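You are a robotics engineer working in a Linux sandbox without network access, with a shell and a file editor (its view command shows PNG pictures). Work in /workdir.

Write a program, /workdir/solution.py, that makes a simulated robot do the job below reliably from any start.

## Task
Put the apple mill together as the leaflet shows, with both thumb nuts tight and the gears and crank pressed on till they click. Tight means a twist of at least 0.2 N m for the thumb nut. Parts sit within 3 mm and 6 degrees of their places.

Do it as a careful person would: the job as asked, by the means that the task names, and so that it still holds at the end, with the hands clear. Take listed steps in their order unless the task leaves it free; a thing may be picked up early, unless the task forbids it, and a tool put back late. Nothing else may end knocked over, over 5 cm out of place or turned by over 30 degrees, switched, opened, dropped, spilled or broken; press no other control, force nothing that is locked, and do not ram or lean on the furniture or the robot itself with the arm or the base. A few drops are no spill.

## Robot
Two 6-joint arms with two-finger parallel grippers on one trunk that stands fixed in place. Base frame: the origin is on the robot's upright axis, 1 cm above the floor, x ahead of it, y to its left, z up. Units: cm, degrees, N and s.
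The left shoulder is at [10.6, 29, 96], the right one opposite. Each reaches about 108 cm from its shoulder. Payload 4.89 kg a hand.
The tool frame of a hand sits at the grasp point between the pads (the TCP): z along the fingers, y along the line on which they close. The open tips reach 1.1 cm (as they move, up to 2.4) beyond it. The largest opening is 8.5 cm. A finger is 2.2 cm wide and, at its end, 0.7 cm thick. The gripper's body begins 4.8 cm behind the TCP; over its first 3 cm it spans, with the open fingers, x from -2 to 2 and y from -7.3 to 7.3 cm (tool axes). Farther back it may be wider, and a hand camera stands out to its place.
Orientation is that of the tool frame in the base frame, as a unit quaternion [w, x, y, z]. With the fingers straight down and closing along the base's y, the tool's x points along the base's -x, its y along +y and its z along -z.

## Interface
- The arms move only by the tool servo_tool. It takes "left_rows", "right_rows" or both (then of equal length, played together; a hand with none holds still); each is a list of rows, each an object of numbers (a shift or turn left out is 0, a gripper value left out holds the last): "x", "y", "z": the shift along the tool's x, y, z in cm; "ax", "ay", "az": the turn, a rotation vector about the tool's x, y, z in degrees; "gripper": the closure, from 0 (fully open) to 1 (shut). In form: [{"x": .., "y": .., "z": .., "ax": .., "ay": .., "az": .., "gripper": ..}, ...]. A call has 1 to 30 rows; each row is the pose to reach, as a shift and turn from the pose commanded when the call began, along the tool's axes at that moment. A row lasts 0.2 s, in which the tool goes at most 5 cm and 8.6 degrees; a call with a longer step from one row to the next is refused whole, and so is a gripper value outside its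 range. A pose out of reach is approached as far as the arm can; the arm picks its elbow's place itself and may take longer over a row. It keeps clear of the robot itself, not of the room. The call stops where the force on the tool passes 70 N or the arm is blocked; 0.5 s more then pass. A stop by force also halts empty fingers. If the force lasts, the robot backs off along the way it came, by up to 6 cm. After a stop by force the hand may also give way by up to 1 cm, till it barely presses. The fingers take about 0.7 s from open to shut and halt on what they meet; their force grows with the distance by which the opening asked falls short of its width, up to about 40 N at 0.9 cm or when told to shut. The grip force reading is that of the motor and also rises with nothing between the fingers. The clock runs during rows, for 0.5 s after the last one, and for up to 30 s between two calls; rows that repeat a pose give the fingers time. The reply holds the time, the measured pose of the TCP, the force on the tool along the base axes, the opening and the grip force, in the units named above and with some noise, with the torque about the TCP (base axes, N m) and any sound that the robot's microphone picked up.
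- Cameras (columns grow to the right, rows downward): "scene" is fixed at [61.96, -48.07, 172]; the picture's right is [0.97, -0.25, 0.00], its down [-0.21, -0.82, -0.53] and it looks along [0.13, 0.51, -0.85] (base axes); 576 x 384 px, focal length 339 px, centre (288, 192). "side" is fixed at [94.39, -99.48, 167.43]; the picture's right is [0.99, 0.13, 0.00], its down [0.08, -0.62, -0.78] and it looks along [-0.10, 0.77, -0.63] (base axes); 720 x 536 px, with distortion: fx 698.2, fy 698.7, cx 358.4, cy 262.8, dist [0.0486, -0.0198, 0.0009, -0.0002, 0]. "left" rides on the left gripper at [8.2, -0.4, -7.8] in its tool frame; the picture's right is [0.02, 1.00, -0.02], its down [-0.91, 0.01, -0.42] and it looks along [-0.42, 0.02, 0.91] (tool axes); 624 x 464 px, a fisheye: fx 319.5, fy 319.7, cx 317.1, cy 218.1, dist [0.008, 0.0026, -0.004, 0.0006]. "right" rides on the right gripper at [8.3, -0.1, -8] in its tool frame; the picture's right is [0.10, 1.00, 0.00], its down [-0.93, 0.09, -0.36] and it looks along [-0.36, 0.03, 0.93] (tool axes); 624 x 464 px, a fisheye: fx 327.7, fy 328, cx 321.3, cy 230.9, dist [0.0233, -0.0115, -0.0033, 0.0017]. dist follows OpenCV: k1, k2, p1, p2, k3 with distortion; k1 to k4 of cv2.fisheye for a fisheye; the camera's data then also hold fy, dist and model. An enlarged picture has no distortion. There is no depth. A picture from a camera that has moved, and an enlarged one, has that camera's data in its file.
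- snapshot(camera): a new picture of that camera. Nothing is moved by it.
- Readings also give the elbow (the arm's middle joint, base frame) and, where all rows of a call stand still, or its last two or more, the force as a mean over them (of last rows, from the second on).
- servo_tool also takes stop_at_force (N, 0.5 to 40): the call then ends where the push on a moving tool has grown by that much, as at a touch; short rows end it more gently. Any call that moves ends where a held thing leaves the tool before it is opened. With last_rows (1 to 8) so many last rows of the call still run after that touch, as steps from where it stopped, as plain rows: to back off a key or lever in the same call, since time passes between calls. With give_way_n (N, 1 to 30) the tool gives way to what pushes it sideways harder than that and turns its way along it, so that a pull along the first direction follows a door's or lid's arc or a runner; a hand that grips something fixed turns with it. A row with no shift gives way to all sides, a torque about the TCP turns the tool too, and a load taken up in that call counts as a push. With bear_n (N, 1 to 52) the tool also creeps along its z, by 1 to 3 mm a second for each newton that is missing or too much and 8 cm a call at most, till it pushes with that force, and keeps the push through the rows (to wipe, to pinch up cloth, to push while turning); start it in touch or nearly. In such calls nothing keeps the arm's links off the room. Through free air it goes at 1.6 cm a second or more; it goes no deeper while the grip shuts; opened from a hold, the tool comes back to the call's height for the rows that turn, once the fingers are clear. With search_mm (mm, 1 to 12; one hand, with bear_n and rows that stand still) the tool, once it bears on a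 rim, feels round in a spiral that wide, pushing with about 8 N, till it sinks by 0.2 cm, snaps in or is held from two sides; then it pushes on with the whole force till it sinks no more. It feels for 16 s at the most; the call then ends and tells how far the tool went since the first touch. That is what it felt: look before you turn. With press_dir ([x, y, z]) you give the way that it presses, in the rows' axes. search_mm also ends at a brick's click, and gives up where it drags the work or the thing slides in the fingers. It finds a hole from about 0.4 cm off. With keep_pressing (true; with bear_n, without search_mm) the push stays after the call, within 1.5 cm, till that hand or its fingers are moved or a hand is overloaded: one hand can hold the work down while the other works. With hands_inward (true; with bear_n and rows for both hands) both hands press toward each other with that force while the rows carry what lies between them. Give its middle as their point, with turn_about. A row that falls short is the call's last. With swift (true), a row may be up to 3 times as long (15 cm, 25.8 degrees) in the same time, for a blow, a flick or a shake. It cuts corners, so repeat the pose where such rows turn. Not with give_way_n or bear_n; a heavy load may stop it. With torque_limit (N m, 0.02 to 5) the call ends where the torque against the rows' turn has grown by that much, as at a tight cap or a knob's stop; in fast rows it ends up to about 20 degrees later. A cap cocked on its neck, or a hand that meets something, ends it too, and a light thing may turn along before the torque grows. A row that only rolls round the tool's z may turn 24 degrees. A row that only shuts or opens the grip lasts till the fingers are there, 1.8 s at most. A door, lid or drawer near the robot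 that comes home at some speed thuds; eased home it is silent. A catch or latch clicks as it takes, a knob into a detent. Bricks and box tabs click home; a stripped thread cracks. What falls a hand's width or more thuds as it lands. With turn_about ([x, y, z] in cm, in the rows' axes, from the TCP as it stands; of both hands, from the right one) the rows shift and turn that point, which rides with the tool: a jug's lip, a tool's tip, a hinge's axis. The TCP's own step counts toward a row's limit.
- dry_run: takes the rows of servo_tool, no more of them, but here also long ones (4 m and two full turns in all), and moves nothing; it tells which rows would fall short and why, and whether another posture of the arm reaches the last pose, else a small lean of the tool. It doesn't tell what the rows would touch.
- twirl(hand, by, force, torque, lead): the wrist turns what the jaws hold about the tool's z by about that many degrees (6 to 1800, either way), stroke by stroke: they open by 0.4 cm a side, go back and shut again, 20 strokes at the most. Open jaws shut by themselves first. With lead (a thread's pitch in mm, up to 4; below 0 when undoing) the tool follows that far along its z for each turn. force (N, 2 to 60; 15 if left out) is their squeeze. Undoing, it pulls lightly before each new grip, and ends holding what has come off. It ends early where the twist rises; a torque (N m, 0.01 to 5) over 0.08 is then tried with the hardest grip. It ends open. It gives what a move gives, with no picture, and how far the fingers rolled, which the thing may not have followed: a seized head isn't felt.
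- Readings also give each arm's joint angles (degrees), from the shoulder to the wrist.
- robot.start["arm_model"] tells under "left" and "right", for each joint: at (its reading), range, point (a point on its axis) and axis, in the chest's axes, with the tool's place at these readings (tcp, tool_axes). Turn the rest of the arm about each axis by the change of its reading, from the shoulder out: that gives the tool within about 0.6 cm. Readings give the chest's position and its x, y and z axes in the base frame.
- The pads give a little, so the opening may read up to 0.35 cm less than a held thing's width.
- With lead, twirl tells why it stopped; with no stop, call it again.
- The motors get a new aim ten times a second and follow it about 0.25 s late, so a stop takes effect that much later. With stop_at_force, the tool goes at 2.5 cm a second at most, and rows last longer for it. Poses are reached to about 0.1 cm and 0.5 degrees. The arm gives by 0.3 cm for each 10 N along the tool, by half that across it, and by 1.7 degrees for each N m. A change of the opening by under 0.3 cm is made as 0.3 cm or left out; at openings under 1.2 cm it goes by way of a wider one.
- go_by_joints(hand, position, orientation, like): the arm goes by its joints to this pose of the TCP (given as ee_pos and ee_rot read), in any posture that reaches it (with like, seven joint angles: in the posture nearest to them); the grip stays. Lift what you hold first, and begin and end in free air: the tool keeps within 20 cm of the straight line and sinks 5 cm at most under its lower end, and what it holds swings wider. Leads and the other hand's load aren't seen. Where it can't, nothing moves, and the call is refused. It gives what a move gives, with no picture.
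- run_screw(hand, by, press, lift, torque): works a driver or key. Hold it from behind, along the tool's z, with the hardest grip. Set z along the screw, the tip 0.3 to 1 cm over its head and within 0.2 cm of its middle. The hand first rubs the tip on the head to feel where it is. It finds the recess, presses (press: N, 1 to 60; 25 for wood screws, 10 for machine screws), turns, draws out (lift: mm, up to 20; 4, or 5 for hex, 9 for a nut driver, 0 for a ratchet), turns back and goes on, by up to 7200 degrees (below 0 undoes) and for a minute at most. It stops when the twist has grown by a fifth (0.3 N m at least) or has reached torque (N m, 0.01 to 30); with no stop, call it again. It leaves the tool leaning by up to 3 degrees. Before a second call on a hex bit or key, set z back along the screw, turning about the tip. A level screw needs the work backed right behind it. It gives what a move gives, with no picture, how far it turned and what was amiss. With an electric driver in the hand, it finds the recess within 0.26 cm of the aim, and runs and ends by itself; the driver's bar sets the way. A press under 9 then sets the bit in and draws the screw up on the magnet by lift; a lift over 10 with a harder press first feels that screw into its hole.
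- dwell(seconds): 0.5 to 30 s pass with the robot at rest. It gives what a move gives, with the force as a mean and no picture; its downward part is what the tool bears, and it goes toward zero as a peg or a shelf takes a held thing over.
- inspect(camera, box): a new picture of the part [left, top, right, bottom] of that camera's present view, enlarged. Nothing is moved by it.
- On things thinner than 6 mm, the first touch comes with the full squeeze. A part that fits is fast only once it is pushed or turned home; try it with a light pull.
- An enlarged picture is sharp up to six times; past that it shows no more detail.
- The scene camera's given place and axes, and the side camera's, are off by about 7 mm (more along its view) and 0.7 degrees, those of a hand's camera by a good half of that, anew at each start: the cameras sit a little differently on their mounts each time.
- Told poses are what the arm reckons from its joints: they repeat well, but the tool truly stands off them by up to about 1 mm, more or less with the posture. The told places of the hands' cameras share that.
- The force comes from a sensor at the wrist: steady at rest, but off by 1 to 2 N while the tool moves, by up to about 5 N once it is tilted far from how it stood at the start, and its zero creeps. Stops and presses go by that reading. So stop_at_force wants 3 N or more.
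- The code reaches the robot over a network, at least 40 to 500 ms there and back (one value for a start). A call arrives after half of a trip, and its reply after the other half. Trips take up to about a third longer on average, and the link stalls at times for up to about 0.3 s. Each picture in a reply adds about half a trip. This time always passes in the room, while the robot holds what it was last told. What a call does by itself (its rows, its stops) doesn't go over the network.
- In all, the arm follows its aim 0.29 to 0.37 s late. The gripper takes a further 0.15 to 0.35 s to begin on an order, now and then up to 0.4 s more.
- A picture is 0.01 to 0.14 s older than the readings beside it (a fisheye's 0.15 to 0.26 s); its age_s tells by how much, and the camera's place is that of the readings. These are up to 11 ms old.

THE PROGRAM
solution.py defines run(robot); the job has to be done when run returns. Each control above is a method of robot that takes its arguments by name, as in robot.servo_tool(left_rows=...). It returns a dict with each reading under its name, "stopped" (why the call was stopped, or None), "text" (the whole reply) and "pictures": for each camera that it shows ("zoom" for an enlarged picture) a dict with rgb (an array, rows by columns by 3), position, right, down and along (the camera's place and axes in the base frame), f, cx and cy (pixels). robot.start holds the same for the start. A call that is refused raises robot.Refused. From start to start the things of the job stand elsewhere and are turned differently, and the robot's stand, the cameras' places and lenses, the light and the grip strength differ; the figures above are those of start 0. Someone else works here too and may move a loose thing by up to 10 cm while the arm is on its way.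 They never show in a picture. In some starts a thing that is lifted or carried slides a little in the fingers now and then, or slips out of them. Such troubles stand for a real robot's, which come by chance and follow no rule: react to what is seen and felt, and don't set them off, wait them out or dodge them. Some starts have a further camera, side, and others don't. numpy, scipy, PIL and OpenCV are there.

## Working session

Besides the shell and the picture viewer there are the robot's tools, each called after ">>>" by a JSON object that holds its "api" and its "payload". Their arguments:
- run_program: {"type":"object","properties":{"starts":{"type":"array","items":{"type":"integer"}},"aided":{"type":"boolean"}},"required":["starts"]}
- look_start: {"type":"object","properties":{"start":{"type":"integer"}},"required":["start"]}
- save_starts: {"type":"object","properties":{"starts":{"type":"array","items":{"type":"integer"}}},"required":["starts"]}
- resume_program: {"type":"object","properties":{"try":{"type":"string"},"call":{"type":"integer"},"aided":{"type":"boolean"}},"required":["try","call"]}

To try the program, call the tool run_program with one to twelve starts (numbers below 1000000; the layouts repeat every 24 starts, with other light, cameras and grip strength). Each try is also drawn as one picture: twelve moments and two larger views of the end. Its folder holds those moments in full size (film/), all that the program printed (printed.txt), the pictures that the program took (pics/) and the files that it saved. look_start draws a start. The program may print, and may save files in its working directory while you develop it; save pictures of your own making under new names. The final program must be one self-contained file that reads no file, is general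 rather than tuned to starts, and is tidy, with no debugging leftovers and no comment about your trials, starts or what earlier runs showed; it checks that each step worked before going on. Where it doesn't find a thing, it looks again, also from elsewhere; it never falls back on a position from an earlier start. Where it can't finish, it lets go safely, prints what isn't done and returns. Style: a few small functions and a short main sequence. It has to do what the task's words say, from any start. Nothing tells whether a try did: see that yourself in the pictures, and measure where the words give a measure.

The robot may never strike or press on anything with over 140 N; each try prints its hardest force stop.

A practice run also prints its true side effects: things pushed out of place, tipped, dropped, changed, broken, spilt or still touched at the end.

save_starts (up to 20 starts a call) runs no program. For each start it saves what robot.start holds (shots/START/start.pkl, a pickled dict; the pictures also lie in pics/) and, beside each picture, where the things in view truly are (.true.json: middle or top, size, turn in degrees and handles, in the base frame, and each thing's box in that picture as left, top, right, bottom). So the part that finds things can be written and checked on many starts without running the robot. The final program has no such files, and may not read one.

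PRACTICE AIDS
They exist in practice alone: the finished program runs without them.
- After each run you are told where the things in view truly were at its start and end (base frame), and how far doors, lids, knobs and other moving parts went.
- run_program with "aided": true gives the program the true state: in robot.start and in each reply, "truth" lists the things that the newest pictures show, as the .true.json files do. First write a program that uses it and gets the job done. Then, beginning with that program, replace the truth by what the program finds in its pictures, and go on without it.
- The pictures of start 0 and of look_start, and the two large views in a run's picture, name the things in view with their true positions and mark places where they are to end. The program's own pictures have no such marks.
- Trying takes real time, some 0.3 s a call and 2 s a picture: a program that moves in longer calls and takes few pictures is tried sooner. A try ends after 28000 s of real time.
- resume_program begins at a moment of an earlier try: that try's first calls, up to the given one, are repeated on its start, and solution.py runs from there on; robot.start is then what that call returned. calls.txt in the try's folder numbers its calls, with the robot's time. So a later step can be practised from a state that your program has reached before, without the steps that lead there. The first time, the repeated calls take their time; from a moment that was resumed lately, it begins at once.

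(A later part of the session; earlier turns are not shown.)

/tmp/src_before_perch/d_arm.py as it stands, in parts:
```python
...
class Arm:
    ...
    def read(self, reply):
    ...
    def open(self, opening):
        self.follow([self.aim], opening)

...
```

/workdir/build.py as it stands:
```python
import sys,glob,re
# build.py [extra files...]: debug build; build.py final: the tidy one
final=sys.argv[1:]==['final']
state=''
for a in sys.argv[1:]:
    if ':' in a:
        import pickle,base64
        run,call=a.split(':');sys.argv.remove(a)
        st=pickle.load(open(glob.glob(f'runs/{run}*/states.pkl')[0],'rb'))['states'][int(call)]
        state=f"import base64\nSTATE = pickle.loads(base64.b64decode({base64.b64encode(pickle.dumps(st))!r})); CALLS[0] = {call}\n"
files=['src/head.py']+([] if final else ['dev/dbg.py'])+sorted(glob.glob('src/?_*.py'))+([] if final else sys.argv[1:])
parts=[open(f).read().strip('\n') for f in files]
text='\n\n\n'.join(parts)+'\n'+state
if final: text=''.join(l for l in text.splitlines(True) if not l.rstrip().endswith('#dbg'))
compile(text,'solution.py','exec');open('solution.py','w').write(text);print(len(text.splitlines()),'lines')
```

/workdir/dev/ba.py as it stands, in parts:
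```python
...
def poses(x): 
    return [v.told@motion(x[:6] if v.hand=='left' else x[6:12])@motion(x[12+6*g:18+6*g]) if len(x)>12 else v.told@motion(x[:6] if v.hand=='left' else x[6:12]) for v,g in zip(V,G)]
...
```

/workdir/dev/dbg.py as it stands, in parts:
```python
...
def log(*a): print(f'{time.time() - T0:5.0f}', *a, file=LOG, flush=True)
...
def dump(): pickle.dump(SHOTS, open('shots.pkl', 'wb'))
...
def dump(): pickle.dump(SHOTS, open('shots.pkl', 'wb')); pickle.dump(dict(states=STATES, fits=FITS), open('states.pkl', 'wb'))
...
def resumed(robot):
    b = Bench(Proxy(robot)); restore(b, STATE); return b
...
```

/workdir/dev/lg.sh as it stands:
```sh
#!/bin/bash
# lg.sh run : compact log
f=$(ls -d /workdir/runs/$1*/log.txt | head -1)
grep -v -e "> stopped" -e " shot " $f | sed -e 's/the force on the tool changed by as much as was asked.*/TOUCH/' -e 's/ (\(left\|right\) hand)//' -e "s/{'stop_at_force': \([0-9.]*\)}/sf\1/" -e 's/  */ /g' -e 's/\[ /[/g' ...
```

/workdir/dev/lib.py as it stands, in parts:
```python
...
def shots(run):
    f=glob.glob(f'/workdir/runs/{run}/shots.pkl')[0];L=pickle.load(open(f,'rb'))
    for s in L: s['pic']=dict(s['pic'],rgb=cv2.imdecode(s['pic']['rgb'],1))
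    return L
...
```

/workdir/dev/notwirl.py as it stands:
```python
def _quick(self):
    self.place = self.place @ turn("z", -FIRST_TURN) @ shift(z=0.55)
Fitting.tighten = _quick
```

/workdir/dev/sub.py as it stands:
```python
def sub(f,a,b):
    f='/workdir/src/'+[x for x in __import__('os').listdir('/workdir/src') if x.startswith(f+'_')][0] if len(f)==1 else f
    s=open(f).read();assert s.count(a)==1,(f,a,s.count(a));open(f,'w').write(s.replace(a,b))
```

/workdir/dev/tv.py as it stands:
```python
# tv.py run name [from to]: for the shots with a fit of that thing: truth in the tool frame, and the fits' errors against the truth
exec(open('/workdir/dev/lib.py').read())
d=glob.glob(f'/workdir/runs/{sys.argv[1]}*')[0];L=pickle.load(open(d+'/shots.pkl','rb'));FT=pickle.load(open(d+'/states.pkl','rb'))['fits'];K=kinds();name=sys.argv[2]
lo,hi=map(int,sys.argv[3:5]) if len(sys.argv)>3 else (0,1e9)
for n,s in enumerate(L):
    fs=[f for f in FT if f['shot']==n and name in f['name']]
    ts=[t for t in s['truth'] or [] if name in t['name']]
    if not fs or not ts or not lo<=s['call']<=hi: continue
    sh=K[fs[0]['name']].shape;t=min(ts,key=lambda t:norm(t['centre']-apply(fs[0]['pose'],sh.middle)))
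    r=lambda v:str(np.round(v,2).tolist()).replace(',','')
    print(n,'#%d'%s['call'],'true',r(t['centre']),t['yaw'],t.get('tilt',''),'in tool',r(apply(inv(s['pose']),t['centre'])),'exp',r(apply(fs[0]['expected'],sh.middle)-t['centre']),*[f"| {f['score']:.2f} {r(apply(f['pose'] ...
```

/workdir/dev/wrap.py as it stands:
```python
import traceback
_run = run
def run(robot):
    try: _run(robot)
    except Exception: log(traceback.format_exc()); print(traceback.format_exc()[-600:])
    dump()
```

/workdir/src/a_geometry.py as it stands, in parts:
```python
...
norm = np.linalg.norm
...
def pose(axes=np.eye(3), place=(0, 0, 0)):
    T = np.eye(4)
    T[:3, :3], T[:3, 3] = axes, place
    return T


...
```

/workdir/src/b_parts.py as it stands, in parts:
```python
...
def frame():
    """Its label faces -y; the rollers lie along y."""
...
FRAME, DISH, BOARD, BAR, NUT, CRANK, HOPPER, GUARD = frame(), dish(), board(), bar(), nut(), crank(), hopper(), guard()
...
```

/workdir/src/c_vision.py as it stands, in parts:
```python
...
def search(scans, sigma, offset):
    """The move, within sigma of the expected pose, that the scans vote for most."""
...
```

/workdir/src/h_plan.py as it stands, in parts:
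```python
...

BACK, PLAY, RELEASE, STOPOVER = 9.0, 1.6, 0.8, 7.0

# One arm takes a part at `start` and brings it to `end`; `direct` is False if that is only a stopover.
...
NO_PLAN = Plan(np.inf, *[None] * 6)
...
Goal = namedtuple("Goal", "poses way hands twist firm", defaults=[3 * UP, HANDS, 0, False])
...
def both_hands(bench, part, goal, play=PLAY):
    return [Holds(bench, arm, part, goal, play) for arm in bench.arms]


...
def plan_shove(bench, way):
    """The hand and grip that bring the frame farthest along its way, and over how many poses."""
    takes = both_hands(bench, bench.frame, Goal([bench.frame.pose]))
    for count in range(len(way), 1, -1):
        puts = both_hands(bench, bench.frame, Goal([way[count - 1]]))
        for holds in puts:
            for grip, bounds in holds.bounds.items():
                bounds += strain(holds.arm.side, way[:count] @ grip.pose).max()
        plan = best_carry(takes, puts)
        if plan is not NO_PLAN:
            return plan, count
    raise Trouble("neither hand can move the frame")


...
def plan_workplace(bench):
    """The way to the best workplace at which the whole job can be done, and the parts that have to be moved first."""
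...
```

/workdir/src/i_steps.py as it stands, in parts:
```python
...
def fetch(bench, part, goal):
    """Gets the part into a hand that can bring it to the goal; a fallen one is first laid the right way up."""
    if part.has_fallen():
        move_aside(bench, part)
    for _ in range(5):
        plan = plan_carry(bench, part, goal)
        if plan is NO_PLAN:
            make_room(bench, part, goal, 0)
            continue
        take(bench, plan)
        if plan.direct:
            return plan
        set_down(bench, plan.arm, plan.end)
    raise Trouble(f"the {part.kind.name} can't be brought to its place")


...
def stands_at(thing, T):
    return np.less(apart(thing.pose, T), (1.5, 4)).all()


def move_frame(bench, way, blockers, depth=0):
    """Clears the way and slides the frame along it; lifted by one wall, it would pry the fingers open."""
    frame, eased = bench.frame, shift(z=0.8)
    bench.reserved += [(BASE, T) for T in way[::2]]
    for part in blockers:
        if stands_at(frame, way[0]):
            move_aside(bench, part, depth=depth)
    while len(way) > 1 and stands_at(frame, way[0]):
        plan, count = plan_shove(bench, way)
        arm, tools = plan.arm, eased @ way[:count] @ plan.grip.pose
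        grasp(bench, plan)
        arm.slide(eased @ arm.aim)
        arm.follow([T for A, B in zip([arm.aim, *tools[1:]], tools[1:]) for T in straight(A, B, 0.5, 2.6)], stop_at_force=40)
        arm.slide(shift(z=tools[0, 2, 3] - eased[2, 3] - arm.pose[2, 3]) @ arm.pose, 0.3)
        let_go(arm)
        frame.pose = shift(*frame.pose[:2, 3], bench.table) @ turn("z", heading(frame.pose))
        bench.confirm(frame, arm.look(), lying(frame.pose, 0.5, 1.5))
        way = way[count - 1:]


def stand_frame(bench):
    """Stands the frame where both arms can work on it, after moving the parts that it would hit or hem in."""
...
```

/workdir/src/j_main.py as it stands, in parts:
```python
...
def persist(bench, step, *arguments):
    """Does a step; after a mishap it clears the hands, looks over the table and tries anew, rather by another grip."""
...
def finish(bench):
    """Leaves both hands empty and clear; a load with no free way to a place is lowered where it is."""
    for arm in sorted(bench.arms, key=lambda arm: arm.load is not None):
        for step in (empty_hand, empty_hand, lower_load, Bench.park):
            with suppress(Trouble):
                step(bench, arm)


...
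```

```bash
cd /workdir && dev/lg.sh 037_start130 200 | grep -B1 -A1 "sf40" | grep -v "^--" | cut -c1-150 | head -60; echo; for r in $(ls runs | grep -E '^0(29|3[0-9])_start'); do [ -f runs/$r/log.txt ] && echo $r $(dev/lg.sh $r 200 | grep "sf40" | sed 's/.* F \(\[[^]]*\]\).*w [0-9.]*/\1/; s/stopped in row//' | head -7); done | grep '\[' | cut -c1-200
```

```text
 350 #67 r 2 at [77.7 -8.14 87.35] err [. -.01 .83 -.06 .2 -.05] F [2.5 1.1 -14.3] M [.02 -.11 -.06] w 1.8 
 358 #68 r 30 sf40 at [77.48 -7.41 88.49] err [-.92 -2.02 -.34 1.78 -.81 9.22] F [.5 -10.3 -11.2] M [.07 .26 -1.0] w 1.84 stopped in row 28: TOUCH
 360 #69 r 5 at [77.31 -7.77 87.89] err [-.27 -.32 -.53 -.12 -.19 .32] F [-11. -19.3 .6] M [-.16 -.05 -1.1] w 1.84 
 378 #78 r 2 at [77.35 -8.41 87.39] err [.01 .01 .8 .08 .08 .1] F [2.7 .8 -15.1] M [.03 -.06 .0] w 1.8 
 382 #79 r 30 sf40 at [77. -7.06 88.14] err [-.22 -1.97 .04 2.68 -.49 40.81] F [-3.5 -8.9 -8.1] M [.0 .15 -.78] w 1.8 stopped in row 9: TOUCH
 384 #80 r 4 at [76.75 -7.15 87.81] err [-.01 -.28 -.42 -.32 -.05 .] F [-11.9 -12.1 .] M [.12 -.17 -.7] w 1.8 
 428 #89 r 2 at [76.5 -7.34 87.39] err [.04 .03 .79 .2 -.2 .] F [4.1 1.6 -14.7] M [-.01 -.04 -.04] w 1.8 
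 432 #90 r 30 sf40 at [75.88 -5.73 88.07] err [4.52 -.15 .1 3.12 -.05 56.53] F [-5.4 -8.1 -6.9] M [.01 .02 -.98] w 1.84 stopped in row 9: TOUCH
 434 #91 r 4 at [75.7 -5.77 87.78] err [0 -.2 -.4 -.52 .26 .16] F [-14.3 -9.8 2.] M [.19 -.21 -1.06] w 1.84 
 451 #100 r 2 at [75.48 -5.95 87.56] err [.04 .01 .64 .3 .04 .07] F [1.7 1.2 -17.4] M [-.09 .21 -.03] w 1.8 
 456 #101 r 30 sf40 at [75.44 -5.52 88.15] err [3.52 -.81 .01 2.23 -.31 51.57] F [-2.9 -11.4 -8.4] M [-.06 -.01 -1.05] w 1.88 stopped in row 11: TOUCH
 458 #102 r 4 at [75.36 -5.77 87.83] err [-.22 -.17 -.46 -.34 .12 .25] F [-8.8 -17.1 -1.5] M [-.01 -.11 -1.13] w 1.88 
 474 #111 r 2 at [75.28 -5.96 87.56] err [.03 .1 .62 .3 .17 .04] F [2.4 -.1 -17.7] M [-.1 .28 .01] w 1.8 
 478 #112 r 30 sf40 at [75.26 -4.83 88.12] err [3.52 -.3 .06 2.29 -.48 49.46] F [-.8 -10.4 -11.8] M [-.06 .05 -1.16] w 1.96 stopped in row 13: TOUCH
 480 #113 r 4 at [75.15 -5.01 87.78] err [-.14 -.17 -.39 -.41 .01 .07] F [-7.3 -16.1 -3.1] M [.07 -.15 -1.16] w 1.96 
 590 #156 l 2 at [75.03 -5.11 87.54] err [.17 .02 .74 .37 -.04 -.05] F [2.3 2.6 -16.] M [-.34 -.04 -.05] w 1.8 
 599 #157 l 30 sf40 at [78.52 -5.3 87.9] err [-.05 .01 .48 1.05 .05 2.41] F [5.1 2.1 -15.3] M [-.34 -.02 -1.38] w 2.04 
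 606 #158 l 28 sf40 at [74.03 -4.44 89.5] err [-1.97 -2.69 -.66 3.07 -2.61 5.23] F [6. -4.6 -9.4] M [.03 -.23 -1.41] w 2.48 stopped in row 27: TOUCH
 609 #159 l 8 at [73.9 -5.23 88.35] err [-.2 -.82 -.77 .72 -.26 .24] F [5.3 -21. 3.6] M [-.04 -.11 -1.51] w 2.44 
 726 #205 l 2 at [75.74 -5.99 87.35] err [.04 .01 .76 .22 .09 -.05] F [.5 -2. -11.] M [-.39 -.2 .05] w 1.8 
 733 #206 l 24 sf40 at [74.32 -2.78 88.29] err [-.33 -.32 -.13 .35 -.55 3.18] F [12.2 -9.6 -6.7] M [-.31 -.45 -1.73] w 2.4 
 735 #207 l 5 at [74.75 -2.94 87.92] err [-.44 -.14 -.55 -.33 .13 1.84] F [14.8 -8.2 .9] M [.1 -.06 -1.24] w 2.32 
 751 #216 l 2 at [75.84 -3.19 87.43] err [.03 .02 .67 .32 .15 .07] F [1.3 1.9 -14.4] M [-.15 .25 .06] w 1.8 
 757 #217 l 19 sf40 at [74.58 -1.71 88.38] err [-.43 -.32 -.25 .71 -1.15 3.03] F [13.2 -6.9 -7.] M [-.21 -.28 -1.57] w 2.28 
 760 #218 l 5 at [75.08 -1.9 87.81] err [-.5 -.22 -.47 -.09 -.33 1.95] F [14.4 -5.6 -2.] M [.19 .02 -1.28] w 2.2 
 776 #227 l 2 at [75.69 -1.99 87.37] err [. .08 .72 .43 -.15 .03] F [-.2 3.5 -14.7] M [-.39 -.27 -.07] w 1.8 
 780 #228 l 11 sf40 at [72.86 -2.75 88.55] err [-.45 -.6 -.46 1.47 -1.19 2.59] F [13.7 -13.7 -5.4] M [-.68 -.38 -1.44] w 2.16 
 783 #229 l 5 at [73.13 -3.2 87.66] err [-.31 -.44 -.36 .12 -.44 2.19] F [9.8 -11.3 -4.1] M [.1 -.09 -1.22] w 2.12 
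 801 #238 l 2 at [73.37 -3.41 87.48] err [0 .05 .63 .3 0 -.03] F [. 3.6 -16.] M [-.41 -.17 .1] w 1.8 
 805 #239 l 12 sf40 at [73.49 -2.76 89.] err [-.63 -1.12 -.87 2.74 -2.28 2.6] F [19.7 -26.3 2.7] M [-1.07 -.57 -1.18] w 2.04 
 807 #240 l 7 at [73.77 -3.38 87.81] err [-.33 -.63 -.44 -.08 -.29 2.19] F [8.4 -13.9 .5] M [.21 .05 -1.1] w 1.96 
 824 #249 l 2 at [73.87 -3.71 87.36] err [.01 .03 .74 .03 0 .07] F [2.3 -2.4 -12.1] M [-.25 -.1 .07] w 1.8 
 827 #250 l 9 sf40 at [73.25 -2.78 89.14] err [-.66 -.95 -1.02 2.81 -2.14 2.28] F [20.1 -26. 3.] M [-1.39 -.62 -1.1] w 1.92 
 830 #251 l 6 at [73.53 -3.38 87.98] err [-.35 -.61 -.62 .36 -.53 2.19] F [11.8 -16.1 .7] M [-.03 .05 -.99] w 1.88 
 947 #299 r 2 at [73.91 -4.01 87.62] err [-.15 -.02 .72 .14 -.08 .11] F [4.2 1.5 -17.3] M [-.09 .13 .1] w 1.8 
 951 #300 r 17 sf40 at [71.31 -3.89 88.48] err [1.42 -1.86 .19 -.26 -1.37 11.5] F [8.5 -7. -11.2] M [-.08 .06 -1.01] w 1.96 stopped in row 12: TOUCH
 953 #301 r 5 at [71.22 -4.23 88.03] err [.14 -.37 -.5 -.58 .29 .27] F [1. -15.8 -1.3] M [-.01 .04 -1.29] w 1.92 
 970 #310 r 2 at [71.4 -4.61 87.66] err [-.14 .05 .7 .17 .14 .09] F [4. .7 -17.2] M [.09 .18 -.27] w 1.8 
 974 #311 r 10 sf40 at [73.56 -3.44 88.49] err [-.59 -.66 -.27 .46 -.96 2.37] F [15. -16.9 -6.2] M [-.57 -.21 -1.08] w 1.88 
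 976 #312 r 6 at [73.82 -3.89 87.71] err [-.24 -.44 -.19 -.51 .37 1.44] F [4.8 -11.6 -3.8] M [.07 .29 -.92] w 1.84 
 999 #322 l 2 at [74.79 10.23 87.3] err [.05 -.04 .8 -.06 .21 -.07] F [1.8 -3.1 -13.5] M [-.23 .03 .06] w 1.8 
 1003 #323 l 13 sf40 at [73.37 12.8 88.04] err [.38 .56 .11 -1.18 1.07 2.3] F [-14.7 15.1 -5.4] M [.26 .1 -1.31] w 1.88 
 1005 #324 l 5 at [73.39 13.15 87.48] err [-.02 .35 -.13 .21 -.47 1.6] F [-2. 9.9 -2.8] M [-.49 -.37 -.91] w 1.84 

029_start1 [7.8 -11.4 -13.7] [.6 -16.8 -7.7] [2.7 -14.5 -9.] [-2.7 11.6 -15.3] [9.2 6.2 -15.1]
029_start7 [. 1.1 -16.3] [.3 1. -16.4] [-.3 .7 -16.3]
030_start56 [1.5 2.9 -13.3] [4.5 -2. -6.8] [4.3 1.8 -4.] [6.5 . -2.3]
030_start57 [1.1 -.5 -16.8] [.4 .4 -16.]
030_start59 [.2 . -14.7] [.2 -.4 -15.3]
030_start74 [-1.5 . -10.7]
030_start77 [. .1 -9.8] [-.1 -1.1 -7.9] [.2 .2 -8.7]
030_start78 [.6 -.1 -9.4] [.2 .1 -9.5]
033_start58 [-2.5 -8.4 -14.7] [6.8 -1.2 -16.4] [9.3 -3.6 -12.5] [7.3 -.4 -20.2]
033_start72 [.2 -.3 -22.5] [.4 .4 -23.7] [.7 .3 -23.7]
033_start73 [2.3 -2.8 -12.1] [.7 -3.5 -9.9] [.1 -4.7 -9.5] [-1.5 2.5 -12.7] [3.7 2.8 -7.7]
033_start76 [.2 -.8 -20.9] [.5 -.9 -20.4]
033_start79 [11.1 -4.5 -12.2] [12.6 -13.7 -3.8] [10.9 1.5 -10.]
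034_start100 [-.1 1. -18.6] [-.3 -.5 -19.4] [. .7 -18.]
034_start101 [-.4 .2 -17.7] [-.5 -.3 -17.6]
034_start102 [.3 -.3 -20.5] [.2 -.4 -19.6]
034_start103 [.4 .5 -10.8] [.6 .1 -11.] [.3 .3 -11.1]
034_start96 [-.2 -.1 -18.2] [-1.4 -.7 -18.6] [-.2 .1 -18.9]
034_start97 [3.6 -4.7 -13.8] [. -6.5 -12.9] [.3 -7.5 -12.2] [-1.8 4.2 -19.1] [3.9 3.7 -16.4]
034_start98 [2.3 2.3 -14.7]
035_start104 [-.3 -.1 -14.4] [.3 .5 -14.8] [1.1 1.8 -14.8] [1.1 1.4 -15.2]
035_start105 [1.5 -2.3 -14.8] [2.1 -1.5 -14.3] [1.7 -1.9 -15.1]
035_start106 [.5 -1.3 -9.2] [1.3 -2.4 -7.3] [2. -1.2 -6.6]
035_start107 [2.6 -3.8 -22.8] [4.6 -2.8 -22.6] [4.2 -1.2 -20.7] [3.4 -1.3 -20.5]
035_start80 [1.3 -1.2 -17.2] [2.3 -4.1 -8.8] [5.8 -.7 -5.3]
035_start81 [1.6 2.7 -15.7] [4.3 -5.3 -11.]
035_start82 [1.2 1.9 -16.4] [-1.1 -1.9 -12.5] [3.3 .8 -9.7]
035_start83 [-.7 -.3 -16.8] [1.2 -.4 -16.6]
036_start120 [3.6 -2.2 -15.2] [5.1 -4.3 -14.4]
036_start121 [-.1 .8 -13.1] [.3 .5 -13.] [-.2 .2 -12.6] [-.2 .7 -13.] [.3 .7 -12.9]
036_start122 [.3 -.4 -8.9]
036_start124 [5. -11.7 -15.4] [6.4 -4.8 -18.9] [5. -3.9 -18.5] [5.3 -8.4 -17.]
036_start125 [-1.7 5.8 -19.8] [2.8 -8.3 -16.2] [3.3 -5.1 -19.4] [4.8 -1.6 -21.5]
037_start126 [1.4 -2.6 -19.] [4.8 -1.5 -11.9]
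037_start127 [.6 .4 -12.] [.5 -.9 -12.1] [. -.3 -12.]
037_start128 [-.2 3.5 -19.6] [3.2 -.9 -13.7] [5.7 2.6 -10.9] [7.4 -.3 -9.1]
037_start129 [.7 -3.2 -18.6] [2.9 -2.1 -14.2]
037_start130 [.5 -10.3 -11.2]: TOUCH [-3.5 -8.9 -8.1]: TOUCH [-5.4 -8.1 -6.9]: TOUCH [-2.9 -11.4 -8.4]: TOUCH [-.8 -10.4 -11.8]: TOUCH [5.1 2.1 -15.3] [6. -4.6 -9.4]: TOUCH
037_start131 [1.4 -1.4 -13.3] [4.1 -1.3 -8.9]
037_start146 [1.9 2.6 -19.4]
```

```bash
cd /workdir && python3 dev/tv.py 037_start130 "frame" 60 330 | cut -c1-60 | awk 'NR==1 || $4$5$7!=p {print} {p=$4$5$7}'; grep -n -A3 "#68 r\|#79 r\|#158 l" runs/037_start130/log.txt | cut -c1-330; cat dev/dbg.py | head -60
```

```text
22 #63 true [83.5 -8.4 82.0] -92.0 0 in tool [0.01 5.72 14.2
23 #72 true [82.7 -6.2 82.0] -67.0 0 in tool [-1.42 5.35 14.
25 #83 true [82.0 -5.4 82.0] -71.0 0 in tool [-0.23 5.27 14.
27 #94 true [81.1 -4.6 82.0] -76.0 0 in tool [-0.36 5.21 14.
29 #105 true [80.8 -4.4 82.0] -75.0 0 in tool [-0.69 5.55 14
31 #116 true [80.7 -3.9 82.0] -75.0 0 in tool [-0.94 5.63 14
49 #162 true [77.9 -0.6 82.0] -22.0 0 in tool [-2.03 4.09 15
68 #210 true [77.5 2.4 82.0] -17.0 0 in tool [-2.93 5.27 14.
70 #221 true [76.6 3.7 82.0] -9.0 0 in tool [-2.23 5.33 14.4
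72 #232 true [74.8 2.2 82.0] -15.0 0 in tool [-0.97 5.24 14.
74 #243 true [74.8 2.0 82.0] -9.0 0 in tool [-0.53 5.06 14.2
76 #254 true [74.4 1.8 82.0] -8.0 0 in tool [-0.36 4.89 14.4
95 #304 true [72.7 1.1 82.0] -16.0 0 in tool [-1.69 5.1 14.6
97 #315 true [74.1 1.9 82.0] -5.0 0 in tool [-1.64 5.43 14.3
99 #327 true [73.0 4.8 82.0] -2.0 0 in tool [0.23 -8.07 14.5
113:  358   #68 r  30 {'stop_at_force': 40} at [77.48 -7.41 88.49] err [-0.92 -2.02 -0.34  1.78 -0.81  9.22] F [  0.5 -10.3 -11.2] M [0.07 0.26 -1.0] w 1.84 stopped in row 28 (right hand): the force on the tool changed by as much as was asked; the commanded pose now lies on the row's line, as far along as the tool got
114-  358        > stopped in row 28 (right hand): the force on the tool changed by as much as was asked; the commanded pose now lies on the row's line, as far along as the tool got
115-  360   #69 r  5  at [77.31 -7.77 87.89] err [-0.27 -0.32 -0.53 -0.12 -0.19  0.32] F [-11.  -19.3   0.6] M [-0.16 -0.05 -1.1] w 1.84 
116-  363   #70 r  1  at [77.22 -7.77 87.75] err [-0.23 -0.39 -0.39 -0.21 -0.11  1.15] F [ 0.2 -0.9 -0.3] M [0.11 0.03 -0.03] w 2.56 
--
131:  382   #79 r  30 {'stop_at_force': 40} at [77.   -7.06 88.14] err [-0.22 -1.97  0.04  2.68 -0.49 40.81] F [-3.5 -8.9 -8.1] M [0.0 0.15 -0.78] w 1.8 stopped in row 9 (right hand): the force on the tool changed by as much as was asked; the commanded pose now lies on the row's line, as far along as the tool got
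132-  382        > stopped in row 9 (right hand): the force on the tool changed by as much as was asked; the commanded pose now lies on the row's line, as far along as the tool got
133-  384   #80 r  4  at [76.75 -7.15 87.81] err [-0.01 -0.28 -0.42 -0.32 -0.05  0.  ] F [-11.9 -12.1   0. ] M [0.12 -0.17 -0.7] w 1.8 
134-  387   #81 r  1  at [76.67 -7.21 87.7 ] err [-0.04 -0.37 -0.31 -0.76  0.12  0.17] F [-0.1 -0.1  0.1] M [-0.02 -0.02 -0.01] w 2.56 
--
261:  606   #158 l  28 {'stop_at_force': 40} at [74.03 -4.44 89.5 ] err [-1.97 -2.69 -0.66  3.07 -2.61  5.23] F [ 6.  -4.6 -9.4] M [0.03 -0.23 -1.41] w 2.48 stopped in row 27 (left hand): the force on the tool changed by as much as was asked; the commanded pose now lies on the row's line, as far along as the tool got
262-  606        > stopped in row 27 (left hand): the force on the tool changed by as much as was asked; the commanded pose now lies on the row's line, as far along as the tool got
263-  609   #159 l  8  at [73.9  -5.23 88.35] err [-0.2  -0.82 -0.77  0.72 -0.26  0.24] F [  5.3 -21.    3.6] M [-0.04 -0.11 -1.51] w 2.44 
264-  611   #160 l  1  at [73.76 -5.14 88.18] err [-0.01 -0.71 -0.65  0.77  0.27 -1.87] F [ -1.8 -17.2   0. ] M [-0.57 0.04 -0.41] w 2.84 
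import time, pickle
np.set_printoptions(suppress=True, linewidth=200, precision=2)
LOG = open('log.txt', 'w')
T0 = time.time()
SHOTS = []
CALLS = [0]
def log(*a): print(f'{time.time() - T0:5.0f}', *a, file=LOG, flush=True)
def trace(arm, tool, aim, arguments):
    CALLS[0] += 1
    rows = arguments.get(arm.side + '_rows', [])
    err = numbers(inv(aim) @ arm.pose) if aim is not None else ''
    extra = {k: v for k, v in arguments.items() if not k.endswith('_rows')}
    log(f'  #{CALLS[0]}', arm.side[0], tool if tool != 'servo_tool' else '', len(rows), extra or '', 'at', arm.pose[:3, 3], 'err', err, 'F', arm.force, 'M', re.search(arm.side + r'_torque: (.*)', arm.text)[1].replace(',', ''), 'w', arm.opening, arm.stopped or '')
    for l in arm.text.split('\n'):
        if l.strip() and not l.startswith(('left_', 'right_', 'clock', 'chest')) and 'joints allow' not in l: log('       >', l)
def keep(arm, picture, reply):
    CALLS[0] += 1
    SHOTS.append(dict(side=arm.side, pic=dict(picture, rgb=cv2.imencode('.png', np.asarray(picture['rgb']))[1]), pose=arm.pose, opening=arm.opening, correction=arm.correction, mount=arm.mount, truth=reply.get('truth'), call=CALLS[0]))
    log(f'  #{CALLS[0]}', arm.side[0], 'shot', len(SHOTS) - 1)
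def dump(): pickle.dump(SHOTS, open('shots.pkl', 'wb'))
FITS = []
def drawn(views, thing, found, others): FITS.append(dict(shot=len(SHOTS) - 1, name=thing.kind.name, expected=thing.pose, pose=found.pose, score=found.score))
STATES = {}
def checkpoint(bench, tag):
    STATES[CALLS[0]] = dict(tag=tag, things=[(t.kind.name, t.pose, t.seat, (t.held, t.grip and t.kind.grips.index(t.grip))) for t in bench.things], table=bench.table, tabletop=bench.tabletop,
        arms=[dict(mounts=a.mounts[:], correction=a.correction, aim=a.aim, load=a.load and bench.things.index(a.load)) for a in bench.arms])
    log('checkpoint', CALLS[0], tag)
def dump(): pickle.dump(SHOTS, open('shots.pkl', 'wb')); pickle.dump(dict(states=STATES, fits=FITS), open('states.pkl', 'wb'))
def kinds(): return {k.name: k for k in globals().values() if isinstance(k, Kind)}
def restore(bench, state):
    K = kinds(); bench.things = []
    for name, T, seat, grip in state['things']:
        t = Thing(K[name], T); t.seat = seat; bench.things.append(t)
        if isinstance(grip, tuple) and grip[1] is not None: t.held, t.grip = grip[0], t.kind.grips[grip[1]]
    bench.table, bench.tabletop, bench.frame = state['table'], state.get('tabletop', shift(84.2, 29, 73.15) @ turn('z', 14.9)), bench.all(FRAME)[0]
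    for a, s in zip(bench.arms, state['arms']):
        a.mounts, a.correction, a.load = s['mounts'][:], s['correction'], None if s['load'] is None else bench.things[s['load']]
        a.mount = motion(trim_mean(a.mounts, 0.25))
STATE = None
class Proxy:
    def __init__(s, robot): s.robot = robot; s.start = robot.dwell(seconds=0.5); CALLS[0] += 1
    def __getattr__(s, name): return getattr(s.robot, name)
def resumed(robot):
    b = Bench(Proxy(robot)); restore(b, STATE); return b
CANDS = {}

def logged(thing, views, found, others):
    log('    fit', thing.kind.name, round(found.score, 2), found.count, numbers(inv(thing.pose) @ found.pose)); drawn(views, thing, found, others); return found
```

```bash
cd /workdir && cat dev/resume.py dev/only_frame.py; python3 - <<'E'
exec(open('dev/sub.py').read())
sub('h','''    """The hand and grip that bring the frame farthest along its way, and over how many poses."""
    takes = both_hands(bench, bench.frame, Goal([bench.frame.pose]))
    for count in range(len(way), 1, -1):
''','''    """The hand and grip that bring the frame farthest along its way, and over how many poses."""
    takes = both_hands(bench, bench.frame, Goal([bench.frame.pose]))
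    for most, count in itertools.product((STALLED, np.inf), range(len(way), 1, -1)):
''')
sub('h','''        if plan is not NO_PLAN:
            return plan, count
''','''        if plan.cost < most:
            return plan, count
''')
sub('h','''BACK, PLAY, RELEASE, STOPOVER = 9.0, 1.6, 0.8, 7.0
''','''BACK, PLAY, RELEASE = 9.0, 1.6, 0.8
STOPOVER, STALLED = 7.0, 20.0  # The costs of putting a part down on its way, and of a grip that got the frame stuck.
''')
sub('i','''        way = way[count - 1:]
''','''        way = way[count - 1:]
        for grip in FRAME.grips if not stands_at(frame, way[0]) else ():
            grip.cost = STALLED * (grip.pose[1, 3] * plan.grip.pose[1, 3] > 0)
''')
sub('i','''    """Clears the way and slides the frame along it; lifted by one wall, it would pry the fingers open."""
''','''    """Clears the way and slides the frame along it; lifted by one wall, it would pry the fingers open.

    Where its far edge catches on the table, it is taken by the other wall next."""
''')
sub('i','''    for _ in range(5):
        way, blockers = plan_workplace(bench)''','''    for _ in range(8):
        way, blockers = plan_workplace(bench)''')
E
cat > /tmp/fr.py <<'E'
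def run(robot):
    b = resumed(robot); print(persist(b, stand_frame)); finish(b); dump()
E
python3 build.py /tmp/fr.py 037_start130:34
```

```text
import traceback
def run(robot):
    try:
        b = resumed(robot)
        for seat in itertools.islice(seats(b), FROM or len(b.fitted()), None): mount(b, seat)
        clear_hands(b)
    except Exception: log(traceback.format_exc()); print(traceback.format_exc()[-600:])
    dump()
import traceback
def run(robot):
    try:
        bench = Bench(robot)
        persist(bench, stand_frame); clear_hands(bench); checkpoint(bench, 'stood')
    except Exception: log(traceback.format_exc()); print(traceback.format_exc()[-600:])
    dump()
2085 lines
```

>>> {"api": "resume_program", "payload": {"try": "037_start130", "call": 34, "aided": true}}

```text
start 130: the program ran to its end; ended at 240 s after 69 calls; force stops 0; side effects: none; picture: runs/038_start130/film.png
truly, at the start (base frame, cm): mill frame middle [83.5, -8.4, 82.0], turned -92.0 degrees; pulp dish middle [77.2, 11.5, 77.2], turned 23.0 degrees; long roller middle [87.5, -34.4, 78.9], turned -100.0 degrees; short roller middle [90.2, -25.7, 78.9], turned -100.0 degrees; scraper board middle [70.9, 18.7, 79.3], turned -82.0 degrees; bearing bar middle [64.2, -41.8, 75.5], turned -97.0 degrees; scraper board middle [74.2, 26.9, 79.3], turned -84.0 degrees; bearing bar middle [96.7, -53.5, 75.5], turned -76.0 degrees; hopper middle [102.9, 18.9, 79.2], turned 60.0 degrees; finger guard middle [94.6, 41.2, 76.0], turned 36.0 degrees; large gear middle [67.4, -13.9, 76.3], turned -98.0 degrees; small gear middle [71.1, -34.8, 76.3], turned -93.0 degrees; crank middle [80.5, -51.4, 76.1], turned 161.0 degrees; thumb nut middle [64.6, -28.2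, 75.9], turned 122.0 degrees; thumb nut middle [63.5, -2.1, 75.9], turned -32.0 degrees; roller rest middle [89.9, -30.3, 77.0], turned -100.0 degrees
truly, at the end (base frame, cm): mill frame middle [73.7, 2.5, 82.0], turned -3.0 degrees; pulp dish middle [78.1, 47.9, 77.2], turned 51.0 degrees; long roller middle [87.5, -34.4, 78.9], turned -100.0 degrees; short roller middle [90.2, -25.7, 78.9], turned -100.0 degrees; scraper board middle [70.9, 18.7, 79.3], turned -82.0 degrees; bearing bar middle [64.2, -41.8, 75.5], turned -97.0 degrees; scraper board middle [74.2, 26.9, 79.3], turned -84.0 degrees; bearing bar middle [96.7, -53.5, 75.5], turned -76.0 degrees; hopper middle [102.9, 18.9, 79.2], turned 60.0 degrees; finger guard middle [94.6, 41.2, 76.0], turned 36.0 degrees; large gear middle [67.4, -13.9, 76.3], turned -98.0 degrees; small gear middle [71.1, -34.8, 76.3], turned -93.0 degrees; crank middle [80.5, -51.4, 76.1], turned 161.0 degrees; thumb nut middle [64.6, -28.2, 75.9], turned 122.0 degrees; thumb nut middle [75.0, -63.1, 75.9], turned -17.0 degrees
True
```

```bash
cd /workdir && dev/lg.sh 038_start130 200 | grep -E "sf40|plan|TROUBLE" | cut -c1-160;  python3 dev/tv.py 038_start130 "frame" 0 330 | cut -c1-60 | awk 'NR==1 || $4$5$7!=p {print} {p=$4$5$7}'
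cat > dev/slips.py <<'E'
import glob,re,pickle,numpy as np,sys
for d in sorted(glob.glob('/workdir/runs/0*')):
    try: L=open(d+'/log.txt').read().split('\n')
    except: continue
    S=None
    for i,l in enumerate(L):
        if 'left the tool' in l and '#' in l:
            name=[m[1] for x in L[:i] for m in [re.search(r'plan ([a-z ]+) (left|right)',x)] if m]
            if not name: continue
            name=name[-1];call=int(re.search(r'#(\d+)',l)[1]);p=np.float64(re.search(r'at \[(.*?)\]',l)[1].split())
            try: S=S or pickle.load(open(d+'/shots.pkl','rb'))
            except: continue
            before=[s for s in S if s['call']<call];after=[s for s in S if s['call']>call][:20]
            old={tuple(np.round(t['centre'])) for s in before for t in s['truth'] or []}
            ts=[t for s in after for t in s['truth'] or [] if name in t['name']];new=[t for t in ts if tuple(np.round(t['centre'])) not in old] or ts
            t=min(new,key=lambda t:np.linalg.norm(t['centre']-p)) if new else None
            print(d.split('/')[-1],name,'lift' if ': 16' in l else 'way',re.search(r'row \d+',l) and re.search(r'row \d+',l)[0],p,'->',t and (np.round(t['centre']-p,1),t.get('tilt')),'closing',before and before[-1]['pose'][:2,1].round(1))
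E
python3 dev/slips.py | sed 's/array//; s/  */ /g'
```

```text
 53 plan pulp dish left .0 direct [78. 48. 74.91] tool z [. 0 -1.] [0 . -1.]
 83 plan thumb nut right .0 direct [75. -63. 74.91] tool z [0 . -1.] [. . -1.]
 118 plan frame right .0 direct [73.61 4.89 74.97] tool z [. 0 -1.] [. 0 -1.]
 136 #71 r 30 sf40 at [77.46 -7.5 88.45] err [-.98 -2.08 -.3 1.88 -.87 9.48] F [.1 -10.1 -10.9] M [-.06 .15 -1.1] w 1.92 stopped in row 28: TOUCH
 144 plan frame left 2.0 direct [72.84 4.89 74.97] tool z [.18 -.47 -.87] [.5 -.02 -.87]
 170 #84 l 30 sf40 at [85.96 7.71 88.16] err [.26 .29 .09 .65 .19 2.29] F [-5.4 14.2 -10.1] M [.2 .0 -1.28] w 1.92 
 177 #85 l 30 sf40 at [75.07 12.85 88.58] err [-.65 .86 .13 -2.08 -.74 -2.77] F [13.6 19.2 -2.8] M [.1 -.14 1.6] w 2.16 
 179 #86 l 4 sf40 at [73.08 13.04 88.79] err [-.75 1.05 -.05 -2.19 -.96 -2.74] F [11.2 24.8 .2] M [.13 -.14 1.49] w 2.4 
 188 plan frame left .0 direct [72.96 4.82 74.88] tool z [. 0 -1.] [. 0 -1.]
 205 #97 l 16 sf40 at [73.26 -2.51 88.69] err [-.33 -.28 -.6 1.72 -1.23 1.95] F [10.1 -5.1 -12.3] M [-.88 -.43 -1.04] w 1.84 
8 #66 true [83.5 -8.4 82.0] -92.0 0 in tool [-0.02 5.69 14.2
9 #75 true [82.8 -6.4 82.0] -69.0 0 in tool [-1.17 5.46 14.5
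11 #90 true [76.8 5.6 82.0] 15.0 0 in tool [-0.2 -7.51 15.52
13 #101 true [73.7 2.5 82.0] -3.0 0 in tool [-0.21 5.25 14.3
023_start1 frame way row 13 [ 96.83 -32.01 109.77] -> (([ 5.1, 1.2, -25.4]), 22) closing [0.2 1. ]
024_start1 frame way row 10 [ 73.58 -41.73 100.47] -> (([ 0.6, 3.5, -17.3]), 13) closing [0.2 1. ]
026_start5 thumb nut lift row 7 [65.93 -2.9 79.48] -> (([ 7.8, -18.7, 12.3]), 0) closing [-0.2 1. ]
026_start5 large gear way row 8 [ 60.75 -8.1 103.16] -> (([ -1.4, 0.9, -28.4]), 0) closing [-1. 0.2]
026_start6 thumb nut way row 5 [ 61.28 -56.39 96.7 ] -> (([ 2. , 0.3, -22. ]), 90) closing [0.3 1. ]
026_start6 thumb nut way row 6 [ 61.09 -56.49 98.3 ] -> (([ 2.2, 0.4, -23.6]), 90) closing [-0.1 1. ]
026_start7 scraper board lift row 7 [82.36 3.35 86.36] -> (([ 1. , -0.1, -7.2]), 0) closing [-0. 1.]
026_start7 bearing bar way row 6 [ 82.25 -63.63 99.43] -> (([ 0. , -1.2, -23.9]), 0) closing [0.2 1. ]
026_start7 small gear lift row 7 [ 68.84 -40.12 81.89] -> (([2.4, 4.5, 4.4]), 90) closing [1. 0.1]
029_start7 long roller way row 4 [ 92.94 -56.33 93.88] -> (([-12.5, 32.8, -2.1]), 90) closing [-0.3 1. ]
029_start7 scraper board lift row 7 [84.97 14.61 86.54] -> (([ 1.7, -0.9, -7.3]), 0) closing [0.2 1. ]
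029_start7 thumb nut lift row 7 [ 66.21 -65.96 80.85] -> (([ 2.8, -0.1, -1.9]), 2) closing [-0. 1.]
029_start7 crank way row 7 [ 81.23 2.26 100.77] -> (([ -0.3, 0.6, -20.2]), 0) closing [0.9 0.4]
030_start57 long roller way row 5 [98.3 40.31 96.33] -> (([ -0.6, -1.7, -17.3]), 93) closing [-0.7 0.7]
030_start77 pulp dish way row 10 [68.15 6.83 97.13] -> (([ -0.8, 9.5, -21.4]), 0) closing [-0. 1.]
030_start77 hopper way row 9 [ 89.3 -50.48 101.47] -> (([ -4.2, -12.9, -22.3]), 78) closing [0.2 0.9]
033_start72 small gear way row 4 [68.85 72.89 86.92] -> (([ 1. , -1. , -12.5]), 0) closing [-1. -0.2]
033_start72 finger guard way row 8 [70.21 52.74 98.42] -> (([ 3.4, -48.6, -0.9]), 0) closing [0.1 1. ]
033_start75 pulp dish way row 13 [67.32 24.03 86.12] -> (([ 5.5, 1.2, -9.3]), 0) closing [-1. -0.2]
033_start76 pulp dish way row 7 [66.69 60.28 96.27] -> (([ 5.2, -42.5, -6.3]), 0) closing [-0.4 0.9]
033_start76 scraper board lift row 7 [70.77 54.56 84.76] -> (([-0.8, -0.3, -7. ]), 0) closing [-0.2 1. ]
035_start105 long roller lift row 7 [98.22 40.32 83.76] -> (([-0.6, -1.3, -5.1]), 90) closing [-0.7 0.7]
035_start105 scraper board way row 14 [ 71.67 27.92 101.39] -> (([ -4.4, 6.3, -26. ]), 93) closing [ 0.8 -0.5]
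035_start105 scraper board way row 8 [65.84 33.68 87.54] -> None closing [ 0.8 -0.5]
035_start80 crank way row 6 [61.55 -0.66 85.44] -> (([ 10.7, 12.9, -84. ]), 90) closing [ 1. -0.1]
036_start125 scraper board way row 14 [73.61 2.7 97.22] -> (([ -4.6, 12.7, -23.1]), 93) closing [0.5 0.9]
036_start125 scraper board way row 5 [70.08 17.05 89.3 ] -> (([ -1.1, -1.7, -15.2]), 93) closing [-0.2 1. ]
037_start129 thumb nut way row 5 [ 82.65 -11.27 87.81] -> (([ 0.8, -5. , -12.1]), 0) closing [0. 1.]
037_start129 thumb nut lift row 7 [65.1 10.1 80.73] -> (([ 10.8, -201.6, -78.5]), 90) closing [0. 1.]
037_start130 finger guard lift row 7 [94.65 41.23 80.66] -> (([ 0.6, -1. , -4.7]), 0) closing [-0.6 0.8]
037_start131 short roller lift row 7 [94.54 17.39 82.01] -> (([ 0.9, -0.2, -5. ]), 90) closing [-0.6 0.8]
037_start131 thumb nut lift row 6 [ 96.89 -15.98 78.71] -> (([-21.9, 34. , -1.6]), 0) closing [-0.3 1. ]
037_start131 small gear way row 5 [ 71.28 -26.48 85.83] -> (([ 0.3, -1. , -11.3]), 0) closing [0.8 0.6]
```

```bash
cd /workdir && for r in 026_start5 029_start7 037_start131 026_start7; do echo $r; dev/lg.sh $r 170 | grep -E -A150 "sf16.*left the tool" | grep -E "left the tool|heard|found|TROUBLE" | sed 's/err.* F /F /' | cut -c1-120 | head -14; done
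```

```text
026_start5
 529 #212 r 7 sf16 at [65.93 -2.9 79.48] F [.4 -.7 -.3] M [.1 .04 -.02] w .0 stopped in row 7: the held thing left the t
 529 TROUBLE the thumb nut slipped out of the fingers
 593 found thumb nut .78 [66. -2.91 73.44] -2
029_start7
 715 #263 l 7 sf16 at [84.97 14.61 86.54] F [.7 -.1 -.4] M [.01 .04 .0] w .0 stopped in row 7: the held thing left the t
 715 TROUBLE the scraper board slipped out of the fingers
 785 found scraper board .72 [86.69 13.76 74.87] 81 [0 0 1.]
 1220 #389 r 7 sf16 at [66.21 -65.96 80.85] F [.3 1.6 -.2] M [-.26 .05 -.03] w .0 stopped in row 7: the held thing left 
 1220 TROUBLE the thumb nut slipped out of the fingers
 1290 found thumb nut .64 [66.25 -65.7 75.45] 83 [-.77 -.02 .64]
 1723 > heard: snap
037_start131
 474 #106 l 7 sf16 at [94.54 17.39 82.01] F [-2. .5 7.2] M [-.02 .0 -.02] w .0 stopped in row 7: the held thing left the
 474 TROUBLE the short roller slipped out of the fingers 
 579 found roller .66 [94.88 16.8 77.08] -52 [. . 1.]
 1331 #276 r 7 sf16 at [96.89 -15.98 78.71] F [-.8 .4 .3] M [-.05 -.07 -.01] w .0 stopped in row 6: the held thing left 
 1331 TROUBLE the thumb nut slipped out of the fingers 
 1412 found thumb nut .74 [97.08 -15.9 73.12] -6 [0 0 1.]
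 1810 #361 r 21 at [71.28 -26.48 85.83] F [1.8 .7 1.3] M [.03 .27 -.14] w .0 stopped in row 5: the held thing left the t
 1811 TROUBLE the small gear slipped out of the fingers 
 1910 found small gear .6 [71.6 -27.48 73.14] 13 [0 . 1.]
026_start7
 325 #133 r 7 sf16 at [82.36 3.35 86.36] F [.4 .5 -.1] M [-.08 .07 -.04] w .0 stopped in row 7: the held thing left the 
 325 TROUBLE the scraper board slipped out of the fingers
 389 found scraper board .65 [83.38 3.34 74.88] 94
 479 #205 r 22 at [82.25 -63.63 99.43] F [.9 .6 .1] M [-.09 .16 -.03] w .0 stopped in row 6: the held thing left the too
 479 > heard: thud
 480 TROUBLE the bearing bar slipped out of the fingers
 540 found bearing bar .78 [82.34 -64.72 74.9] 153
 913 #317 r 7 sf16 at [68.84 -40.12 81.89] F [.7 2.4 .2] M [-.3 .04 .11] w .0 stopped in row 7: the held thing left the 
 913 TROUBLE the small gear slipped out of the fingers
 977 found small gear .54 [68.65 -38.92 74.88] 14
 1066 TROUBLE the frame is not where it was
 1067 TROUBLE there is no free way for the right arm
 1067 TROUBLE there is no free way for the right arm
 1067 TROUBLE there is no free way for the right arm
```

```bash
cd /workdir && sed -i 's/P_WAY, P_SEAT, MOST = .*/P_WAY, P_SEAT, MOST = 0.25, 0.12, 4/' dev/slip.py && python3 build.py dev/notwirl.py dev/slip.py dev/wrap.py
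```

```text
2122 lines
```

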